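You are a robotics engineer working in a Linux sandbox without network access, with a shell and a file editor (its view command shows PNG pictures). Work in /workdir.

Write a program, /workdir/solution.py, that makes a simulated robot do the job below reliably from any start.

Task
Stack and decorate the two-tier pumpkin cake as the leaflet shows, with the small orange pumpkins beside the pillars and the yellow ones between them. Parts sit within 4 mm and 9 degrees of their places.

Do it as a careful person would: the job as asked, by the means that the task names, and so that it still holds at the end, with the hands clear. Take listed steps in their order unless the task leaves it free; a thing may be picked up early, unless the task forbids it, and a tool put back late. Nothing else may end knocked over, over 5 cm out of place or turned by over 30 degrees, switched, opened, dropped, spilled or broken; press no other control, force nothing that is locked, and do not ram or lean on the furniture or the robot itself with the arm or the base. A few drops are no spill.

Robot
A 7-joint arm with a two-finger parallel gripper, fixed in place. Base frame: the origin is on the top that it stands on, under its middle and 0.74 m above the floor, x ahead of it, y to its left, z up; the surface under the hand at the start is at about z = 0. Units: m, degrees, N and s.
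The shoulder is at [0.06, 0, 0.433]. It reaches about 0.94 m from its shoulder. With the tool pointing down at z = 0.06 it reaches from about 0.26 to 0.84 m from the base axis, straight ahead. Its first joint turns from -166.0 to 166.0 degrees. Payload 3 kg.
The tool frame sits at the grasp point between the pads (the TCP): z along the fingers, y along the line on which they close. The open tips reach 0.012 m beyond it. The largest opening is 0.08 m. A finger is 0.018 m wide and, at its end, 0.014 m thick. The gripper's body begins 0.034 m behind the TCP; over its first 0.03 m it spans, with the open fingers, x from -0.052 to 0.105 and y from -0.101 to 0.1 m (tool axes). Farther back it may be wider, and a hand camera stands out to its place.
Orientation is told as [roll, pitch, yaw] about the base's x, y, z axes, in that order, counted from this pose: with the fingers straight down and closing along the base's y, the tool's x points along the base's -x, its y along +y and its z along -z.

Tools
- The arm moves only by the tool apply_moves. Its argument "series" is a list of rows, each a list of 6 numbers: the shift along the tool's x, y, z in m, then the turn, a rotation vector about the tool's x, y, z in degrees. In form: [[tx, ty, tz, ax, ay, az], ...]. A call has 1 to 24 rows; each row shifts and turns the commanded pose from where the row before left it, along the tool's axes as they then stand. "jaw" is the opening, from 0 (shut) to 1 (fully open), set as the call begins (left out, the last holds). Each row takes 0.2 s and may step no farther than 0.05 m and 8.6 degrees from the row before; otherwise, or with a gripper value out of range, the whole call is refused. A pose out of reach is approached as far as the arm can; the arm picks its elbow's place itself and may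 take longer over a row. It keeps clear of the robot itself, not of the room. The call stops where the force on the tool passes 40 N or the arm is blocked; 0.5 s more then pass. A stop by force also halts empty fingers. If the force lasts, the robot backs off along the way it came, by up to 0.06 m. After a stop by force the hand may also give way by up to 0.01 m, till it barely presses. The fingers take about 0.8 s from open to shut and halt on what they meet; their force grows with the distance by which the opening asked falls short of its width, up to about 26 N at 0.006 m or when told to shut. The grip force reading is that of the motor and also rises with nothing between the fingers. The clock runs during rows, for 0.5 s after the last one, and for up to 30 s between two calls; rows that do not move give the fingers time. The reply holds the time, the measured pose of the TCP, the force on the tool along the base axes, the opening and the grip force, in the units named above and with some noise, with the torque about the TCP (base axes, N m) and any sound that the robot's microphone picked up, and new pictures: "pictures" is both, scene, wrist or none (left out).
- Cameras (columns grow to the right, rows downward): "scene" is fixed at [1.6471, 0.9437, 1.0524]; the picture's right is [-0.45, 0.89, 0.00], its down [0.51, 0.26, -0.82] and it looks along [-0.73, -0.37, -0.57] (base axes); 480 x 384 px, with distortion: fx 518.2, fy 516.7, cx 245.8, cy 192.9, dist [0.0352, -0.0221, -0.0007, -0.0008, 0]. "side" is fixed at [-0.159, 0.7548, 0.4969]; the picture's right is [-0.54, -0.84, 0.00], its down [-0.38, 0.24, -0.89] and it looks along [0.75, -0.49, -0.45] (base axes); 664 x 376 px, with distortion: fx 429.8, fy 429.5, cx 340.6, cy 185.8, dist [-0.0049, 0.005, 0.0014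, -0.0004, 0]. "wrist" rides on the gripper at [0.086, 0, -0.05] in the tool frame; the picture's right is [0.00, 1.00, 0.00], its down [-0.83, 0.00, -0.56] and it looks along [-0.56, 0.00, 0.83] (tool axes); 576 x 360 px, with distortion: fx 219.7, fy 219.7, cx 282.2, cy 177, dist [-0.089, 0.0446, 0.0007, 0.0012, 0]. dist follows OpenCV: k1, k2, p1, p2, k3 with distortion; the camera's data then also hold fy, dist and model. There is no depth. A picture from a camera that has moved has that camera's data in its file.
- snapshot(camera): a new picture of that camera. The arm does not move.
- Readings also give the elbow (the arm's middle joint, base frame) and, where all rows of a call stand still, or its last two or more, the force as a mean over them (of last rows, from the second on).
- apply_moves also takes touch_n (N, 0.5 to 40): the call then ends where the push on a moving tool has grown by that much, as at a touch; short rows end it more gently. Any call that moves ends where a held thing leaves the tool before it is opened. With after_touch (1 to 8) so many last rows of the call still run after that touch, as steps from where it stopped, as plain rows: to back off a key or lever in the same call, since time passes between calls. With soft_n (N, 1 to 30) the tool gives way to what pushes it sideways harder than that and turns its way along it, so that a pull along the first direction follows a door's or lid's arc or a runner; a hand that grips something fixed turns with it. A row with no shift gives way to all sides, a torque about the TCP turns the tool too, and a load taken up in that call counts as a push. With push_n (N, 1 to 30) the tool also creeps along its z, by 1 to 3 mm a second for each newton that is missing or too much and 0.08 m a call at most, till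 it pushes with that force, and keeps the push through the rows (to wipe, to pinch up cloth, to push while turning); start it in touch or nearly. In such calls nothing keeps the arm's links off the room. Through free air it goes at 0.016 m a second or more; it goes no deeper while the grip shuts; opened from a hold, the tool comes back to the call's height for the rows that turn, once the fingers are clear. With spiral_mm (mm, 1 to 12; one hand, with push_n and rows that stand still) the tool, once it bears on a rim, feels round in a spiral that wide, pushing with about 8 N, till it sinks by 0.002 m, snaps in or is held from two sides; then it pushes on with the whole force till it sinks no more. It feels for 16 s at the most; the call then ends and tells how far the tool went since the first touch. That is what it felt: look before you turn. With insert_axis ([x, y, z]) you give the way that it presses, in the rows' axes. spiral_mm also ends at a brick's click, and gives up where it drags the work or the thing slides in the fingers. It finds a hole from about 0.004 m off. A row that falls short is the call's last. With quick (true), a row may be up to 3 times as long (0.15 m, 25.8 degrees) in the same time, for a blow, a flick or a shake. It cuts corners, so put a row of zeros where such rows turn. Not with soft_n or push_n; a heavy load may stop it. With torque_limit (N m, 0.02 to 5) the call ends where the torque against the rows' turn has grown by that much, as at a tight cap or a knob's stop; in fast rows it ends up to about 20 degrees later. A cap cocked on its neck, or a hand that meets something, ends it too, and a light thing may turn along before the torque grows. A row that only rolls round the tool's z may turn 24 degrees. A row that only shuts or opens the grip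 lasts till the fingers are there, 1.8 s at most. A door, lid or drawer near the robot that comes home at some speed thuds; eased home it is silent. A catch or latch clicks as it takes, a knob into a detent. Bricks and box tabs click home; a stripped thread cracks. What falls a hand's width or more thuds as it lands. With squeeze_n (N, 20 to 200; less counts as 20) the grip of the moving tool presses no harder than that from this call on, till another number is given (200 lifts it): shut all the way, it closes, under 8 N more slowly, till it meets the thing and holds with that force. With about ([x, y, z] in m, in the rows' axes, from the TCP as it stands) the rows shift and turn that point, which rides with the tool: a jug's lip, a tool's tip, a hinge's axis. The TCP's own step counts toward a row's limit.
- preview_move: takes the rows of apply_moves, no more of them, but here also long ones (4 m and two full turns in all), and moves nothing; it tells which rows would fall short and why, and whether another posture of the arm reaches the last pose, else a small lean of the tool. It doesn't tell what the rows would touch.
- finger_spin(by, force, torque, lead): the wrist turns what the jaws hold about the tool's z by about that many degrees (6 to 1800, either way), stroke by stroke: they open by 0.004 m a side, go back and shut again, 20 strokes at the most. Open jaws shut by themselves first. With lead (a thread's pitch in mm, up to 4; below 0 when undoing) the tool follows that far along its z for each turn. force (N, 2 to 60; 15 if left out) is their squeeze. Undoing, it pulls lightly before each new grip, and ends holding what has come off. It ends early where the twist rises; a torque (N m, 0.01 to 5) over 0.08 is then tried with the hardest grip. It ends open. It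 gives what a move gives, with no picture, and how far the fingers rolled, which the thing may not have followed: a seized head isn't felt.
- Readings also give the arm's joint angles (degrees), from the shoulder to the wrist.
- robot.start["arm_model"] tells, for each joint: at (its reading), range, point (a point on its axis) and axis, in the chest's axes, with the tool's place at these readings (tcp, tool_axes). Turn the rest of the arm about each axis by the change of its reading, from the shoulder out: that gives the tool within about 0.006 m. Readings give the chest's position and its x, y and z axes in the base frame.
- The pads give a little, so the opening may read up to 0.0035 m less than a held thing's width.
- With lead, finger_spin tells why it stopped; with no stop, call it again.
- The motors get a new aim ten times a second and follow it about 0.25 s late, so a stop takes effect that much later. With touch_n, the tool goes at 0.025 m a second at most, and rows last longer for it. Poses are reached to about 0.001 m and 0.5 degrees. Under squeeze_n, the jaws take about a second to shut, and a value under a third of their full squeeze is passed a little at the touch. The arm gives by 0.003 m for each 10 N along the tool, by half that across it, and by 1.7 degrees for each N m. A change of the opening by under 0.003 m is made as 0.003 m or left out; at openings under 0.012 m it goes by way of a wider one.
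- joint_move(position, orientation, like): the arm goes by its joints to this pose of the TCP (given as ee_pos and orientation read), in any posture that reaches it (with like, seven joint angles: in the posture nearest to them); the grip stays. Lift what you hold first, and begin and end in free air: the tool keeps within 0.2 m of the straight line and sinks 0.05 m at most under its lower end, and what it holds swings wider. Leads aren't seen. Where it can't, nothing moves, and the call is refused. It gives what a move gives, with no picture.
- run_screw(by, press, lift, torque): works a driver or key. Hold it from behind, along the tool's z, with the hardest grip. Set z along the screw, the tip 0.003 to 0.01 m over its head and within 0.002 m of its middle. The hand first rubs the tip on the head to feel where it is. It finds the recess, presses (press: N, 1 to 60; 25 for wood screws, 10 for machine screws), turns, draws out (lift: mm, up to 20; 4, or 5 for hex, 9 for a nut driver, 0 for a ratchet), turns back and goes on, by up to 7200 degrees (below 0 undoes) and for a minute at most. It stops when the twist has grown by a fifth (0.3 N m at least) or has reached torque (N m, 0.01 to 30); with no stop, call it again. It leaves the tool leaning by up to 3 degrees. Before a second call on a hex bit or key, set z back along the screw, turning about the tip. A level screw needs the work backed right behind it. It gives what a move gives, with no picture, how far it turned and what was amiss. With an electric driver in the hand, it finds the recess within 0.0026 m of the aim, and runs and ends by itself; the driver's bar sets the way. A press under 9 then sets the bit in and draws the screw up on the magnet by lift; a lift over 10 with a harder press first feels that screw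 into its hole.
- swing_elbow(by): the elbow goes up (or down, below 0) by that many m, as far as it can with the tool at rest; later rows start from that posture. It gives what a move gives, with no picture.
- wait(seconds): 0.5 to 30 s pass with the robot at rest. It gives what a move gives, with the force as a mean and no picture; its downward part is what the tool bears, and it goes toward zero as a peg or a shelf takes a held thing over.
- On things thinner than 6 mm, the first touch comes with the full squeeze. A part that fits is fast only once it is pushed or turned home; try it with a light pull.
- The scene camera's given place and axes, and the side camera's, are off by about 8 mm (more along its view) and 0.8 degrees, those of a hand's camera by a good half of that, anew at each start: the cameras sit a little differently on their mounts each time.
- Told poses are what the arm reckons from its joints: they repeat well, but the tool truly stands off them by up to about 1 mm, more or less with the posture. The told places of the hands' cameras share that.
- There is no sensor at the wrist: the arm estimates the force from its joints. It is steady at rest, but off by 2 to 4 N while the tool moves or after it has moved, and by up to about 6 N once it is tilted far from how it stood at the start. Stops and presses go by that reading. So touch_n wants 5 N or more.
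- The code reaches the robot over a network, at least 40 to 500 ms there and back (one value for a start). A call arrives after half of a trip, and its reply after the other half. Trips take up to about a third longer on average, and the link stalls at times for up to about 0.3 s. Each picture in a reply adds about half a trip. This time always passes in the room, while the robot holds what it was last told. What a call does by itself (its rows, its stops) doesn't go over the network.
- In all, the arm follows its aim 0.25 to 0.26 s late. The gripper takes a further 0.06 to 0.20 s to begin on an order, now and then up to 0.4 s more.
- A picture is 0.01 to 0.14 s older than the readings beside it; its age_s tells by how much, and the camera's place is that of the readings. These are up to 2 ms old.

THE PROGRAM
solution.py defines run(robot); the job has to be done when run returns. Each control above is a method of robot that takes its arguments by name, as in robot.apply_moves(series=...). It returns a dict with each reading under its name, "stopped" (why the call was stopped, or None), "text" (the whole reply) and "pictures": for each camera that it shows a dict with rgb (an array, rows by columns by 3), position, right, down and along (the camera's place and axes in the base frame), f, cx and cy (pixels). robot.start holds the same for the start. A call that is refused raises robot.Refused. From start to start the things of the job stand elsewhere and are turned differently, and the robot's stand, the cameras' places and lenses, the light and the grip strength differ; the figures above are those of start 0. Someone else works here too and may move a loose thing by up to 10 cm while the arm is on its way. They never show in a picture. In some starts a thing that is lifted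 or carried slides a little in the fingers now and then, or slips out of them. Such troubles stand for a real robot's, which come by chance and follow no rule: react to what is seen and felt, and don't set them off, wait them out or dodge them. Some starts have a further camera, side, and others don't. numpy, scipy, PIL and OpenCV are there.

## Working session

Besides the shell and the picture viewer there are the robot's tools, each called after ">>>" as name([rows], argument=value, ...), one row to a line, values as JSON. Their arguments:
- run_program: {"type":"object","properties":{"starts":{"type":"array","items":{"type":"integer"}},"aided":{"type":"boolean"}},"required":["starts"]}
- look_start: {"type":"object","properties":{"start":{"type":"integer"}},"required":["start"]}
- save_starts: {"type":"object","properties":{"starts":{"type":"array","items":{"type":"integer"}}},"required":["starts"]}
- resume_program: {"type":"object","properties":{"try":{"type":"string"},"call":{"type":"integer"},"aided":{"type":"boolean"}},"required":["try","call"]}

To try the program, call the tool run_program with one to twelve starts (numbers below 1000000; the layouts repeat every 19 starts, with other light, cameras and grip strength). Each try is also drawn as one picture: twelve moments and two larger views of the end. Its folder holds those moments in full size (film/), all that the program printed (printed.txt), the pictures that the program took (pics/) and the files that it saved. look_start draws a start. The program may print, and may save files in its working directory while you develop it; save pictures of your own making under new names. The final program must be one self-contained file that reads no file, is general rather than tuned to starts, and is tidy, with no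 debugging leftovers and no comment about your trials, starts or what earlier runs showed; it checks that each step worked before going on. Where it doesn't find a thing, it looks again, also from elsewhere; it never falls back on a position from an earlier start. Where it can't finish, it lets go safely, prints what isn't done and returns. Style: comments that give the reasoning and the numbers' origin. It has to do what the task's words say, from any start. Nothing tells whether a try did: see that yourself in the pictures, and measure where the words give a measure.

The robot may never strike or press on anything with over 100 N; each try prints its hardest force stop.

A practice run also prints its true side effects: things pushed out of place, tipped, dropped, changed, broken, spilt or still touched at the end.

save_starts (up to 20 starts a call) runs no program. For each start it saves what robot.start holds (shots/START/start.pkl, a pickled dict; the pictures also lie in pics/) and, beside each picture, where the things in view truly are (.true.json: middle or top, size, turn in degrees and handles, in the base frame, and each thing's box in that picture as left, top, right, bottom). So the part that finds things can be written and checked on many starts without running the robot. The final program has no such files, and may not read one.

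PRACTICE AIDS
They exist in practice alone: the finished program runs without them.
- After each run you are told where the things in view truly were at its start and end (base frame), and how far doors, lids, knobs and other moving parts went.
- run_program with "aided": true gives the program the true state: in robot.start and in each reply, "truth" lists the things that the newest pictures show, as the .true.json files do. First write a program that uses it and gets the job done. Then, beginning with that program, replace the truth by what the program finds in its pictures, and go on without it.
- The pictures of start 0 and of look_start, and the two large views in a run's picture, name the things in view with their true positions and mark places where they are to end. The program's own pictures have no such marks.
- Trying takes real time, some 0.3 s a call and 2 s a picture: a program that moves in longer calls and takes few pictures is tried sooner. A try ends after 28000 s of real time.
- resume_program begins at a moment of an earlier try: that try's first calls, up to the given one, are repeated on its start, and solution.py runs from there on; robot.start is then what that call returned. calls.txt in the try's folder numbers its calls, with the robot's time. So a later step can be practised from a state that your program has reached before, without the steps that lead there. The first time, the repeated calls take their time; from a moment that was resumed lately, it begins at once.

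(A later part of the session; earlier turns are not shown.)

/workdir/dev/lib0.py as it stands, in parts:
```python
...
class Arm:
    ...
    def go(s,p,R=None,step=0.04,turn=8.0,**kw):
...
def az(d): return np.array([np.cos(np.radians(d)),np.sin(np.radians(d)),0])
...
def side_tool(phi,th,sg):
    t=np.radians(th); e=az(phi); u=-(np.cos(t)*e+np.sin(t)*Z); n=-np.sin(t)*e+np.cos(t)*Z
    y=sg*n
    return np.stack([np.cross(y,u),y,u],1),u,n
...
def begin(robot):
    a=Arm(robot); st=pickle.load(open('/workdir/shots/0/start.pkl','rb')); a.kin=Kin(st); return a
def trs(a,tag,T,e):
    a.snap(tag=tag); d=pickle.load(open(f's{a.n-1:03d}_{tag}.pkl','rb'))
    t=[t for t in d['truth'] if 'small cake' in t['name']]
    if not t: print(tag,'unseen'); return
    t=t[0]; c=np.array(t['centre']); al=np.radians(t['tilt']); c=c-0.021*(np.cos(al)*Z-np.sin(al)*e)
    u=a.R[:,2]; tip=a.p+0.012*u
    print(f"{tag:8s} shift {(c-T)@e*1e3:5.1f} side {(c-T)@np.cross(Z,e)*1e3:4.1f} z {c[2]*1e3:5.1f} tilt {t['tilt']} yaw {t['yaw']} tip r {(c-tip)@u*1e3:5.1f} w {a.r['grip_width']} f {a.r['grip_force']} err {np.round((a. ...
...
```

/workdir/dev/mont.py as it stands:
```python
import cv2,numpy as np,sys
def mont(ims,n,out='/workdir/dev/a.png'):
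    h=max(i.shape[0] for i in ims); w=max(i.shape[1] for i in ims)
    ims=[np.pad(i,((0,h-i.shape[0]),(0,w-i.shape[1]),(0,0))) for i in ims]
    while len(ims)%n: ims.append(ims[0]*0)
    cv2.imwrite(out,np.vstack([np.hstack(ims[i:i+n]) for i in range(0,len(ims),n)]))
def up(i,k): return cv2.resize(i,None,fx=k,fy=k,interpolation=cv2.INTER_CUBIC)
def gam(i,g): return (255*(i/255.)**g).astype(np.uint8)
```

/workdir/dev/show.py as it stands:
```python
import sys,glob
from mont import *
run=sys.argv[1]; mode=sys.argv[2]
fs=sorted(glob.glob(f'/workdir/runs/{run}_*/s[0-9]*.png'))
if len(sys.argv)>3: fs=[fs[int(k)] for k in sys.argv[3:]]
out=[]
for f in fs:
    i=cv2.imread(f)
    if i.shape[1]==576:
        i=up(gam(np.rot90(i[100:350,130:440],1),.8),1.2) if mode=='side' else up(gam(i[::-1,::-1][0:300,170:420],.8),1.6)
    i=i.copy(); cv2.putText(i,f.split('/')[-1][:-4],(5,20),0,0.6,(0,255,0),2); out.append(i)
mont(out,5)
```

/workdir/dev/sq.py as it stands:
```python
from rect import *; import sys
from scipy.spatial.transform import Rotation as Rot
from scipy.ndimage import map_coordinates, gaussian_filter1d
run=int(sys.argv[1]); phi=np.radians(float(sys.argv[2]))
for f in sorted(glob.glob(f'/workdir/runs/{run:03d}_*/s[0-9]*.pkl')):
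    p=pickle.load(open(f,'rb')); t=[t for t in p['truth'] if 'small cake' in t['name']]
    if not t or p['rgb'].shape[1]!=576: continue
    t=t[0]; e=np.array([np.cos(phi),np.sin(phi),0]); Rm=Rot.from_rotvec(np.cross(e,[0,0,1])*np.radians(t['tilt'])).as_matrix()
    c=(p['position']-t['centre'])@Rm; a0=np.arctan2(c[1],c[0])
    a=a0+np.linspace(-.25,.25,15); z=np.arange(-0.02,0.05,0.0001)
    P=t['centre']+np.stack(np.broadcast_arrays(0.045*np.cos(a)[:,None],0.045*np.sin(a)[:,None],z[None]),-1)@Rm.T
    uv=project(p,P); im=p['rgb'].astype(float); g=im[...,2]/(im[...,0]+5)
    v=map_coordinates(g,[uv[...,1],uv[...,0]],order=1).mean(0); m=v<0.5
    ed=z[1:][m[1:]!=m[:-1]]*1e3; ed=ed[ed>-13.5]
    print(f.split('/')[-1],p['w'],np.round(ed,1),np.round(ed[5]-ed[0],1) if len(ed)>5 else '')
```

```bash
cd /workdir; sed -n '150,182p' runs/028_start0/calls.txt | tr '\n' ';'; head -c 1500 runs/029_start0/printed.txt | grep '^\['; cat dev/lib0.py > solution.py; cat >> solution.py <<'EOF'
def run(robot):
    a=begin(robot)
    T=np.array([0.757,0.209,0]); phi=129; sg=1; e=az(phi); S=0.015; g=az(150); C=T+S*g
    trs(a,'start',C,e)
    p,R=a.p,a.R; n=R[:,1]
    a.go(p-0.001*n,R,jaw=0.044/0.08); trs(a,'44',C,e)
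    a.r=robot.wait(seconds=3); trs(a,'44',C,e)
    a.go(p+0.004*n,R,jaw=0.06/0.08); trs(a,'open',C,e)
    a.r=robot.wait(seconds=3); trs(a,'open',C,e)
EOF
```

```text
150 168.2 s apply_moves;151 169.9 s apply_moves;152 174.9 s joint_move;153 176.6 s apply_moves;154 178.3 s apply_moves;155 180.6 s apply_moves;156 181.4 s apply_moves;157 182.9 s apply_moves;158 185.5 s joint_move;159 187.2 s apply_moves;160 189.1 s apply_moves;161 190.7 s apply_moves;162 190.9 s snapshot;163 192.9 s apply_moves;164 193.1 s snapshot;165 194.5 s apply_moves;166 194.7 s snapshot;167 197.1 s apply_moves;168 197.2 s snapshot;169 198.7 s apply_moves;170 198.8 s snapshot;171 200.7 s apply_moves;172 200.9 s snapshot;173 202.6 s apply_moves;174 203.9 s apply_moves;175 205.0 s wait;176 205.2 s snapshot;177 206.4 s apply_moves;178 207.5 s apply_moves;179 208.6 s wait;180 208.8 s snapshot;181 210.1 s apply_moves;182 210.3 s snapshot;[1.2, 2.4, 2.1, 2.4, 2.4]
[2.1, 2.8, 2.5, 2.7, 2.5]
[8.2, 0.7, 14.6, 2.8, 3.2]
[8.3, 7.6, 7.3, 7.3, 6.9]
[12.5, 12.2, 12.7, 12.6, 12.2]
```

>>> resume_program(try="028_start0", call=176, aided=true)

```text
start 0: the program ran to its end; ended at 217 s after 9 calls; force stops 0; side effects: cake upper is still touched; picture: runs/053_start0/film.png
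truly, at the start (base frame, m): cake pillar middle [0.684, 0.355, 0.07], turned -177.0 degrees; cake pillar middle [0.749, 0.358, 0.07], turned -177.0 degrees; cake pillar middle [0.814, 0.362, 0.07], turned -177.0 degrees; small sugar pumpkin middle [0.262, 0.37, 0.036], turned -178.0 degrees; small sugar pumpkin middle [0.198, 0.368, 0.036], turned -178.0 degrees; small sugar pumpkin middle [0.2, 0.303, 0.036], turned -178.0 degrees; small sugar pumpkin middle [0.265, 0.305, 0.036], turned -178.0 degrees; small sugar pumpkin middle [0.133, 0.365, 0.036], turned -178.0 degrees; small sugar pumpkin middle [0.135, 0.3, 0.036], turned -178.0 degrees; small cake tier middle [0.757, 0.209, 0.073], turned -177.0 degrees; large sugar pumpkin middle [0.244, 0.21, 0.041], turned -178.0 degrees; cinnamon stick middle [0.159, 0.206, 0.032], turned -178.0 degrees; cake leaflet middle [0.465, -0.025, 0.133], turned 180.0 degrees; large cake tier middle [0.465, 0.255, 0.039], turned -180.0 degrees
truly, at the end (base frame, m): cake pillar middle [0.504, 0.278, 0.07], turned -177.0 degrees; cake pillar middle [0.464, 0.21, 0.07], turned -177.0 degrees; cake pillar middle [0.426, 0.277, 0.07], turned -175.0 degrees; small sugar pumpkin middle [0.262, 0.37, 0.036], turned -178.0 degrees; small sugar pumpkin middle [0.198, 0.368, 0.036], turned -178.0 degrees; small sugar pumpkin middle [0.2, 0.303, 0.036], turned -178.0 degrees; small sugar pumpkin middle [0.265, 0.305, 0.036], turned -178.0 degrees; small sugar pumpkin middle [0.133, 0.365, 0.036], turned -178.0 degrees; small sugar pumpkin middle [0.135, 0.3, 0.036], turned -178.0 degrees; small cake tier middle [0.753, 0.204, 0.08], turned -176.0 degrees; large sugar pumpkin middle [0.244, 0.21, 0.041], turned -178.0 degrees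; cinnamon stick middle [0.159, 0.206, 0.032], turned -178.0 degrees; tier board middle [0.755, 0.243, 0.026], turned -177.0 degrees; large cake tier middle [0.465, 0.255, 0.039], turned 180.0 degrees; cake leaflet middle [0.465, -0.025, 0.133], turned 180.0 degrees
start    shift  -9.2 side  1.0 z  58.5 tilt 13 yaw -175.0 tip r  30.9 w 0.0533 f 1.1 err [0. 0. 0.] ['taken']
44       shift  -9.2 side  0.3 z  56.7 tilt 15 yaw -175.0 tip r  31.1 w 0.0454 f 5.2 err [ 0.3 -0.2  0.2] []
44       shift  -9.2 side  0.3 z  56.7 tilt 15 yaw -175.0 tip r  31.0 w 0.0454 f 4.9 err [ 0.3 -0.3  0.2] []
open     shift -10.6 side  0.9 z  59.5 tilt 13 yaw -175.0 tip r  31.9 w 0.0605 f 0.3 err [-0.5  0.  -0.7] []
open     shift -10.6 side  0.9 z  59.5 tilt 13 yaw -176.0 tip r  31.8 w 0.0605 f 0.3 err [-0.4  0.  -0.7] []
```

```bash
cd /workdir/dev; sed -i 's/ed=ed\[ed>-13.5\]/ed=ed[np.r_[np.diff(ed)>2,True]\&np.r_[True,np.diff(ed)>2]]/; s/np.round(ed\[5\]-ed\[0\],1) if len(ed)>5/np.round(ed[-1]-ed[-6],1) if len(ed)>5/' sq.py; python sq.py 53 129
```

```text
s000_start.pkl 0.0533 [-5.1  0.8  5.3 15.7 20.2 28.1] 33.2
s001_44.pkl 0.0454 [-3.6  1.3  5.2 14.2 18.1 24.9] 28.5
s002_44.pkl 0.0454 [-3.6  1.3  5.3 14.2 18.1 24.9] 28.5
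s003_open.pkl 0.0605 [-5.4  0.7  5.5 16.5 21.2 29.4] 34.8
s004_open.pkl 0.0605 [-5.1  1.1  5.9 16.9 21.6 29.9] 35.0
```

```bash
cd /workdir; cat dev/lib0.py > solution.py; cat >> solution.py <<'EOF'
def run(robot):
    a=begin(robot)
    T=np.array([0.757,0.209,0]); phi=129; sg=1; e=az(phi); S=0.015; g=az(150); C=T+S*g
    p,R=a.p,a.R; n=R[:,1]
    a.go(p-0.001*n,R,jaw=0.041/0.08); trs(a,'41',C,e)
    p,R=a.cmd
    a.go(p+0.006*Z,side_tool(phi,14,sg)[0],step=0.002,turn=1.5); trs(a,'lift6',C,e)
    a.go(p+0.03*Z,side_tool(phi,8,sg)[0],step=0.005,turn=1.5); trs(a,'lift30',C,e)
    a.go(p+0.1*Z,side_tool(phi,0,sg)[0],step=0.01,turn=1.5); trs(a,'level',C,e)
    for t in (3,7,10):
        a.r=robot.wait(seconds=t); trs(a,'wait',C,e)
EOF
```

```text
(no output)
```

>>> resume_program(try="028_start0", call=176, aided=true)

```text
start 0: the program ran to its end; ended at 237 s after 14 calls; force stops 0; side effects: cake upper is still touched; picture: runs/054_start0/film.png
truly, at the start (base frame, m): cake pillar middle [0.684, 0.355, 0.07], turned -177.0 degrees; cake pillar middle [0.749, 0.358, 0.07], turned -177.0 degrees; cake pillar middle [0.814, 0.362, 0.07], turned -177.0 degrees; small sugar pumpkin middle [0.262, 0.37, 0.036], turned -178.0 degrees; small sugar pumpkin middle [0.198, 0.368, 0.036], turned -178.0 degrees; small sugar pumpkin middle [0.2, 0.303, 0.036], turned -178.0 degrees; small sugar pumpkin middle [0.265, 0.305, 0.036], turned -178.0 degrees; small sugar pumpkin middle [0.133, 0.365, 0.036], turned -178.0 degrees; small sugar pumpkin middle [0.135, 0.3, 0.036], turned -178.0 degrees; small cake tier middle [0.757, 0.209, 0.073], turned -177.0 degrees; large sugar pumpkin middle [0.244, 0.21, 0.041], turned -178.0 degrees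; cinnamon stick middle [0.159, 0.206, 0.032], turned -178.0 degrees; cake leaflet middle [0.465, -0.025, 0.133], turned 180.0 degrees; large cake tier middle [0.465, 0.255, 0.039], turned -180.0 degrees
truly, at the end (base frame, m): cake pillar middle [0.504, 0.278, 0.07], turned -177.0 degrees; cake pillar middle [0.464, 0.21, 0.07], turned -177.0 degrees; cake pillar middle [0.426, 0.277, 0.07], turned -175.0 degrees; small sugar pumpkin middle [0.262, 0.37, 0.036], turned -178.0 degrees; small sugar pumpkin middle [0.198, 0.368, 0.036], turned -178.0 degrees; small sugar pumpkin middle [0.2, 0.303, 0.036], turned -178.0 degrees; small sugar pumpkin middle [0.265, 0.305, 0.036], turned -178.0 degrees; small sugar pumpkin middle [0.133, 0.365, 0.036], turned -178.0 degrees; small sugar pumpkin middle [0.135, 0.3, 0.036], turned -178.0 degrees; small cake tier middle [0.755, 0.201, 0.187], turned -176.0 degrees; large sugar pumpkin middle [0.244, 0.21, 0.041], turned -178.0 degrees; cinnamon stick middle [0.159, 0.206, 0.032], turned -178.0 degrees; tier board middle [0.755, 0.243, 0.026], turned -177.0 degrees; large cake tier middle [0.465, 0.255, 0.039], turned 180.0 degrees; cake leaflet middle [0.465, -0.025, 0.133], turned 180.0 degrees
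41       shift  -8.8 side  0.3 z  55.8 tilt 16 yaw -175.0 tip r  31.3 w 0.0421 f 7.3 err [0.4 0.2 0.5] []
lift6    shift -10.6 side  0.1 z  61.7 tilt 15 yaw -175.0 tip r  31.5 w 0.0428 f 7.2 err [-0.4  0.6 -0.7] []
lift30   shift -15.3 side  0.6 z  90.2 tilt 8 yaw -176.0 tip r  32.1 w 0.0428 f 7.3 err [-0.8  0.3 -1. ] []
level    shift -18.6 side  1.2 z 166.0 tilt 1 yaw -176.0 tip r  31.5 w 0.0428 f 6.7 err [-0.7  0.3  0.1] []
wait     shift -18.6 side  1.2 z 166.0 tilt 1 yaw -176.0 tip r  31.3 w 0.0428 f 7.1 err [-0.6  0.2  0. ] []
wait     shift -18.6 side  1.2 z 166.0 tilt 1 yaw -176.0 tip r  31.3 w 0.0428 f 7.1 err [-0.6  0.2  0. ] []
wait     shift -18.6 side  1.2 z 166.0 tilt 1 yaw -176.0 tip r  31.3 w 0.0428 f 7.1 err [-0.6  0.2  0. ] []
```

```bash
cd /workdir/dev; python sq.py 54 129; python show.py 054 side 0 1 2 3 6
```

```text
s000_41.pkl 0.0421 [-2.6  2.1  5.8 14.4 18.1 24.6] 27.2
s001_lift6.pkl 0.0428 [-3.3  1.6  5.3 14.  17.9 24.5] 27.8
s002_lift30.pkl 0.0428 [-15.8  -2.7   2.1   6.   14.7  18.6  25.3] 28.0
s003_level.pkl 0.0428 [-18.8  -3.1   1.8   5.5  14.4  18.2  25. ] 28.1
s004_wait.pkl 0.0428 [-18.9  -3.3   1.6   5.3  14.1  17.9  24.8] 28.1
s005_wait.pkl 0.0428 [-18.9  -3.3   1.6   5.3  14.1  17.9  24.8] 28.1
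s006_wait.pkl 0.0428 [-18.9  -3.3   1.6   5.3  14.1  17.9  24.8] 28.1
```

View /workdir/dev/a.png

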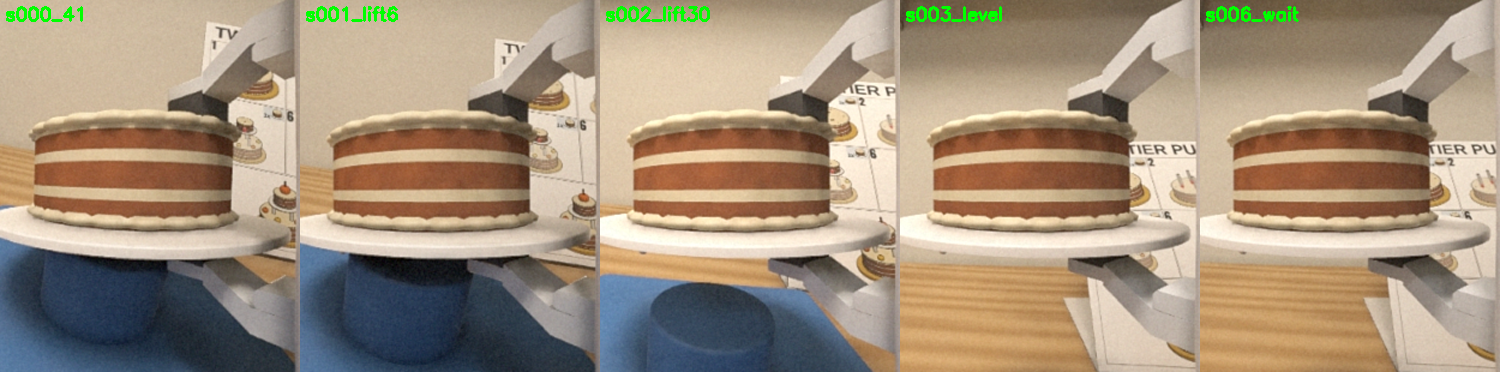

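```bash
cd /workdir; ls; ls dev; cat dev/lib0.py; echo ------; tail -n 60 solution.py
```

```text
dev
pics
runs
shots
solution.py
start0
a.png
all_scene.png
all_side.png
all_wrist.png
b.png
ba.py
body.py
c.png
flat.py
lay.py
lib0.py
mont.py
ov.py
pr.sh
reach.py
rect.py
show.py
sq.py
import numpy as np, cv2, pickle
from scipy.spatial.transform import Rotation as Rot
R0=np.diag([-1.,1,-1])
def rot(rpy): return Rot.from_euler('xyz',rpy,degrees=True).as_matrix()@R0
def rpy(R): return Rot.from_matrix(R@R0).as_euler('xyz',degrees=True)
def tool(yaw,lean=0,roll=0):
    # lean>0: fingers point forward (along yaw); roll about the forward axis
    return Rot.from_euler('z',yaw,degrees=True).as_matrix()@Rot.from_euler('y',-lean,degrees=True).as_matrix()@Rot.from_euler('x',roll,degrees=True).as_matrix()@R0
CAM=np.array([0.086,0,-0.05]); ALONG=np.array([-0.563,0,0.826])
class Arm:
    verbose=False
    def __init__(s,robot):
        s.robot=robot; s.r=robot.start; s.n=0; s.log=[]; s.cmd=(s.p,s.R)
    @property
    def p(s): return np.array(s.r['ee_pos'])
    @property
    def R(s): return rot(s.r['orientation'])
    def rows(s,p,R,step=0.04,turn=8.0):
        p0,Ra=s.cmd
        rv=Rot.from_matrix(Ra.T@R).as_rotvec()
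        n=int(max(1,np.ceil(np.linalg.norm(p-p0)/step),np.ceil(np.degrees(np.linalg.norm(rv))/turn)))
        out=[]
        for i in range(n):
            Ri=Ra@Rot.from_rotvec(rv*i/n).as_matrix()
            out.append([*(Ri.T@(p-p0)/n),*np.degrees(rv/n)])
        return [[float(x) for x in r] for r in out]
    def go(s,p,R=None,step=0.04,turn=8.0,**kw):
        p=np.array(p,float); R=s.R if R is None else R
        rows=s.rows(p,R,step,turn)
        for i in range(0,len(rows),24):
            s.r=s.robot.apply_moves(series=rows[i:i+24],**kw)
            if s.r['stopped']: break
        s.cmd=(s.p,s.R) if s.r['stopped'] else (p,R)
        if s.r['stopped'] or np.linalg.norm(s.p-p)>0.0016 or s.verbose: print('go',np.round(p,4),'err mm',np.round((s.p-p)*1000,1),'deg',np.round(np.degrees(Rot.from_matrix(s.R@R.T).as_rotvec()),1),'F',s.r['contact_force'],'M',s.r['moment'],'w',s.r['grip_width'],s.r['grip_force'],'q',np.round(s.r['joint angles']).astype(int),'t',s.r['clock'],s.r['stopped'],[l for l in s.r['text'].split('\n') if ':' not in l or 'sound' in l])
        return s.r
    def snap(s,cam='wrist',tag=''):
        r=s.robot.snapshot(camera=cam)
        pic=r['pictures'][cam]
        d=dict(pic); d['ee_pos']=s.p; d['R']=s.R; d['truth']=r.get('truth'); d['w']=s.r['grip_width']
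        pickle.dump(d,open(f's{s.n:03d}_{tag}.pkl','wb'))
        cv2.imwrite(f's{s.n:03d}_{tag}.png',pic['rgb'][...,::-1])
        s.n+=1
        return pic
    def view(s,target,R,d,tag='',**kw):
        s.go(np.array(target)-R@ALONG*d-R@CAM,R,**kw)
        return s.snap('wrist',tag)
class Kin:
    def __init__(s,start):
        m=start['arm_model']; C=np.array(start['chest axes']).T; o=np.array(start['chest position'])
        s.q0=np.array(m['at']); s.lo,s.hi=np.array(m['range']).T
        s.pt=np.array(m['point'])@C.T+o; s.ax=np.array(m['axis'])@C.T; s.ax/=np.linalg.norm(s.ax,axis=1)[:,None]
        s.tcp=C@m['tcp']+o; s.Rt=Rot.from_matrix(C@np.array(m['tool_axes']).T).as_matrix()
    def fk(s,q):
        Rs=Rot.from_rotvec(s.ax*np.radians(q-s.q0)[:,None]).as_matrix()
        R=np.eye(3); t=np.zeros(3); P=np.empty((7,3)); A=np.empty((7,3))
        for i in range(7):
            P[i]=R@s.pt[i]+t; A[i]=R@s.ax[i]
            R=R@Rs[i]; t=P[i]-R@s.pt[i]
        return R@s.tcp+t,R@s.Rt,P,A
    def ik(s,p,R,q,w=np.array([.3,.3,2,.3,1,.3,.1]),pref=None):
        q=np.array(q,float); pref=q.copy() if pref is None else pref
        for it in range(80):
            pp,RR,P,A=s.fk(q)
            e=np.r_[p-pp,0.3*Rot.from_matrix(R@RR.T).as_rotvec()]
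            J=np.vstack([np.cross(A,pp-P).T,0.3*A.T])
            Ji=J.T@np.linalg.inv(J@J.T+1e-4*np.eye(6))
            g=w*np.radians(pref-q)*0.2+ (np.exp((s.lo-q)/8)-np.exp((q-s.hi)/8))*0.5
            dq=Ji@e+(g-Ji@(J@g))*(it<60)
            dq*=min(1,0.3/np.abs(dq).max())
            q=np.clip(q+np.degrees(dq),s.lo+1,s.hi-1)
        return q if np.linalg.norm(e)<1e-3 else None
def seed(p,R):
    az=np.degrees(np.arctan2(p[1],p[0]-0.06)); f=R[:,1]; yaw=np.degrees(np.arctan2(-f[0],f[1]))
    q7=(az-yaw+225)%360-225
    return np.array([az,15,0,125,0,45,q7])
def jm(a,p,R,like=None):
    p=np.array(p,float)
    q=a.kin.ik(p,R,seed(p,R) if like is None else like)
    if q is None: raise RuntimeError(f'NO IK {p} {rpy(R)}')
    try: a.r=a.robot.joint_move(position=[float(x) for x in p],orientation=[float(x) for x in rpy(R)],like=[float(x) for x in q])
    except a.robot.Refused as e: print('refused',e); return False
    a.cmd=(p,R)
    print('jm',np.round(p,4),'err',np.round((a.p-p)*1e3,1),'deg',np.round(np.degrees(Rot.from_matrix(a.R@R.T).as_rotvec()),1),'like',np.round(q),'q',a.r['joint angles'],'fk err',np.round((a.kin.fk(np.array(a.r['joint angles']))[0]-a.p)*1e3,1),'F',a.r['contact_force'],'t',a.r['clock'],a.r['stopped'])
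    return True
def campose(target,R,d): return np.array(target)-R@ALONG*d-R@CAM

def jaw(a,w,n=4,**kw):
    a.r=a.robot.apply_moves(series=[[0]*6]*n,jaw=w/0.08,**kw)
    if a.verbose or w==0: print('jaw',w,'->',a.r['grip_width'],a.r['grip_force'],a.r['ee_pos'],a.r['orientation'],'F',a.r['contact_force'],a.r['moment'],a.r['clock'])
def tr(a,name):
    for c in ('scene','side'):
        r=a.robot.snapshot(camera=c); t=[(t['centre'],t['yaw'],t['tilt'],t['foot_top_z']) for t in r['truth'] if name in t['name']]
        if t: print('TRUTH',name,t); return t
def az(d): return np.array([np.cos(np.radians(d)),np.sin(np.radians(d)),0])
Z=np.array([0,0,1.])

def side_tool(phi,th,sg):
    t=np.radians(th); e=az(phi); u=-(np.cos(t)*e+np.sin(t)*Z); n=-np.sin(t)*e+np.cos(t)*Z
    y=sg*n
    return np.stack([np.cross(y,u),y,u],1),u,n
def anyik(k,p,R,n=40):
    rng=np.random.default_rng(0); out=[]
    for i in range(n):
        q=seed(p,R); q[2]=rng.uniform(-60,60); q[4]=rng.uniform(-150,150); q[5]=rng.uniform(0,150); q[6]=rng.uniform(-200,110)
        pref=q.copy(); pref[2]=0
        q=k.ik(p,R,q,w=np.array([0,0,2,0,0,0,0]),pref=pref)
        if q is not None and not any(np.abs(q-o).max()<15 for o in out): out.append(q)
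    return out
def trw(a,tag,name='small cake'):
    a.snap(tag=tag); d=pickle.load(open(f's{a.n-1:03d}_{tag}.pkl','rb'))
    print('   TRUTH',tag,[(t['centre'],t['yaw'],t['tilt'],t['foot_top_z']) for t in d['truth'] if name in t['name']],'w',a.r['grip_width'],a.r['grip_force'],'F',a.r['contact_force'],a.r['moment'])
def thmin(zr,w,o,floor):
    for th in np.arange(0,60,0.25):
        t=np.radians(th)
        if zr+w/2*np.cos(t)+(0.012-o)*np.sin(t)>=floor+np.interp(th,[0,5,15,25,35,45,55],[0.1,0.0968,0.0867,0.0735,0.0588,0.0422,0.03]): return th
class Tier:
    def __init__(s,a,phi=151,floor=0.0145):
        s.a=a; s.T=np.array([0.757,0.209,0]); s.phi=phi; s.e=az(phi); s.floor=floor
    def pose(s,al,sh,w,o,th=None):
        al=np.radians(al); L=0.098-sh
        rim=s.T+(-0.03+L*np.cos(al))*s.e+(0.052+L*np.sin(al))*Z
        th=thmin(rim[2],w,o,s.floor) if th is None else th
        R,u,n=side_tool(s.phi,th,1)
        return rim+w/2*n-(0.012-o)*u,R
def begin(robot):
    a=Arm(robot); st=pickle.load(open('/workdir/shots/0/start.pkl','rb')); a.kin=Kin(st); return a
def trs(a,tag,T,e):
    a.snap(tag=tag); d=pickle.load(open(f's{a.n-1:03d}_{tag}.pkl','rb'))
    t=[t for t in d['truth'] if 'small cake' in t['name']]
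    if not t: print(tag,'unseen'); return
    t=t[0]; c=np.array(t['centre']); al=np.radians(t['tilt']); c=c-0.021*(np.cos(al)*Z-np.sin(al)*e)
    u=a.R[:,2]; tip=a.p+0.012*u
    print(f"{tag:8s} shift {(c-T)@e*1e3:5.1f} side {(c-T)@np.cross(Z,e)*1e3:4.1f} z {c[2]*1e3:5.1f} tilt {t['tilt']} yaw {t['yaw']} tip r {(c-tip)@u*1e3:5.1f} w {a.r['grip_width']} f {a.r['grip_force']} err {np.round((a.p-a.cmd[0])*1e3,1)}",[l for l in a.r['text'].split('\n') if ':' not in l or 'sound' in l])
def preshift(a,T,yaw,S):
    g=az(yaw); R=tool(yaw,0); z=0.076*Z
    jaw(a,0.08); a.go(a.p+0.1*Z)
    jm(a,T-0.04*g+z+0.12*Z,R)
    a.go(T-0.04*g+z+0.04*Z,R,step=0.02); a.go(T-0.04*g+z,R,step=0.008)
    a.go(T+(S-0.0325)*g+z,R,step=0.003); a.go(T-0.035*g+z,R); a.go(T-0.035*g+z+0.12*Z,R)
    return T+S*g
def path(a,poses,**kw):
    rows=[]
    for p,R,n in poses:
        p0,Ra=a.cmd; rv=Rot.from_matrix(Ra.T@R).as_rotvec()
        for i in range(n):
            Ri=Ra@Rot.from_rotvec(rv*i/n).as_matrix(); rows.append([float(x) for x in (*(Ri.T@(p-p0)/n),*np.degrees(rv/n))])
        a.cmd=(p,R)
    a.r=a.robot.apply_moves(series=rows,**kw)
    if a.r['stopped']: print('STOP',a.r['stopped']); a.cmd=(a.p,a.R)
------
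def anyik(k,p,R,n=40):
    rng=np.random.default_rng(0); out=[]
    for i in range(n):
        q=seed(p,R); q[2]=rng.uniform(-60,60); q[4]=rng.uniform(-150,150); q[5]=rng.uniform(0,150); q[6]=rng.uniform(-200,110)
        pref=q.copy(); pref[2]=0
        q=k.ik(p,R,q,w=np.array([0,0,2,0,0,0,0]),pref=pref)
        if q is not None and not any(np.abs(q-o).max()<15 for o in out): out.append(q)
    return out
def trw(a,tag,name='small cake'):
    a.snap(tag=tag); d=pickle.load(open(f's{a.n-1:03d}_{tag}.pkl','rb'))
    print('   TRUTH',tag,[(t['centre'],t['yaw'],t['tilt'],t['foot_top_z']) for t in d['truth'] if name in t['name']],'w',a.r['grip_width'],a.r['grip_force'],'F',a.r['contact_force'],a.r['moment'])
def thmin(zr,w,o,floor):
    for th in np.arange(0,60,0.25):
        t=np.radians(th)
        if zr+w/2*np.cos(t)+(0.012-o)*np.sin(t)>=floor+np.interp(th,[0,5,15,25,35,45,55],[0.1,0.0968,0.0867,0.0735,0.0588,0.0422,0.03]): return th
class Tier:
    def __init__(s,a,phi=151,floor=0.0145):
        s.a=a; s.T=np.array([0.757,0.209,0]); s.phi=phi; s.e=az(phi); s.floor=floor
    def pose(s,al,sh,w,o,th=None):
        al=np.radians(al); L=0.098-sh
        rim=s.T+(-0.03+L*np.cos(al))*s.e+(0.052+L*np.sin(al))*Z
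        th=thmin(rim[2],w,o,s.floor) if th is None else th
        R,u,n=side_tool(s.phi,th,1)
        return rim+w/2*n-(0.012-o)*u,R
def begin(robot):
    a=Arm(robot); st=pickle.load(open('/workdir/shots/0/start.pkl','rb')); a.kin=Kin(st); return a
def trs(a,tag,T,e):
    a.snap(tag=tag); d=pickle.load(open(f's{a.n-1:03d}_{tag}.pkl','rb'))
    t=[t for t in d['truth'] if 'small cake' in t['name']]
    if not t: print(tag,'unseen'); return
    t=t[0]; c=np.array(t['centre']); al=np.radians(t['tilt']); c=c-0.021*(np.cos(al)*Z-np.sin(al)*e)
    u=a.R[:,2]; tip=a.p+0.012*u
    print(f"{tag:8s} shift {(c-T)@e*1e3:5.1f} side {(c-T)@np.cross(Z,e)*1e3:4.1f} z {c[2]*1e3:5.1f} tilt {t['tilt']} yaw {t['yaw']} tip r {(c-tip)@u*1e3:5.1f} w {a.r['grip_width']} f {a.r['grip_force']} err {np.round((a.p-a.cmd[0])*1e3,1)}",[l for l in a.r['text'].split('\n') if ':' not in l or 'sound' in l])
def preshift(a,T,yaw,S):
    g=az(yaw); R=tool(yaw,0); z=0.076*Z
    jaw(a,0.08); a.go(a.p+0.1*Z)
    jm(a,T-0.04*g+z+0.12*Z,R)
    a.go(T-0.04*g+z+0.04*Z,R,step=0.02); a.go(T-0.04*g+z,R,step=0.008)
    a.go(T+(S-0.0325)*g+z,R,step=0.003); a.go(T-0.035*g+z,R); a.go(T-0.035*g+z+0.12*Z,R)
    return T+S*g
def path(a,poses,**kw):
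    rows=[]
    for p,R,n in poses:
        p0,Ra=a.cmd; rv=Rot.from_matrix(Ra.T@R).as_rotvec()
        for i in range(n):
            Ri=Ra@Rot.from_rotvec(rv*i/n).as_matrix(); rows.append([float(x) for x in (*(Ri.T@(p-p0)/n),*np.degrees(rv/n))])
        a.cmd=(p,R)
    a.r=a.robot.apply_moves(series=rows,**kw)
    if a.r['stopped']: print('STOP',a.r['stopped']); a.cmd=(a.p,a.R)
def run(robot):
    a=begin(robot)
    T=np.array([0.757,0.209,0]); phi=129; sg=1; e=az(phi); S=0.015; g=az(150); C=T+S*g
    p,R=a.p,a.R; n=R[:,1]
    a.go(p-0.001*n,R,jaw=0.041/0.08); trs(a,'41',C,e)
    p,R=a.cmd
    a.go(p+0.006*Z,side_tool(phi,14,sg)[0],step=0.002,turn=1.5); trs(a,'lift6',C,e)
    a.go(p+0.03*Z,side_tool(phi,8,sg)[0],step=0.005,turn=1.5); trs(a,'lift30',C,e)
    a.go(p+0.1*Z,side_tool(phi,0,sg)[0],step=0.01,turn=1.5); trs(a,'level',C,e)
    for t in (3,7,10):
        a.r=robot.wait(seconds=t); trs(a,'wait',C,e)
```

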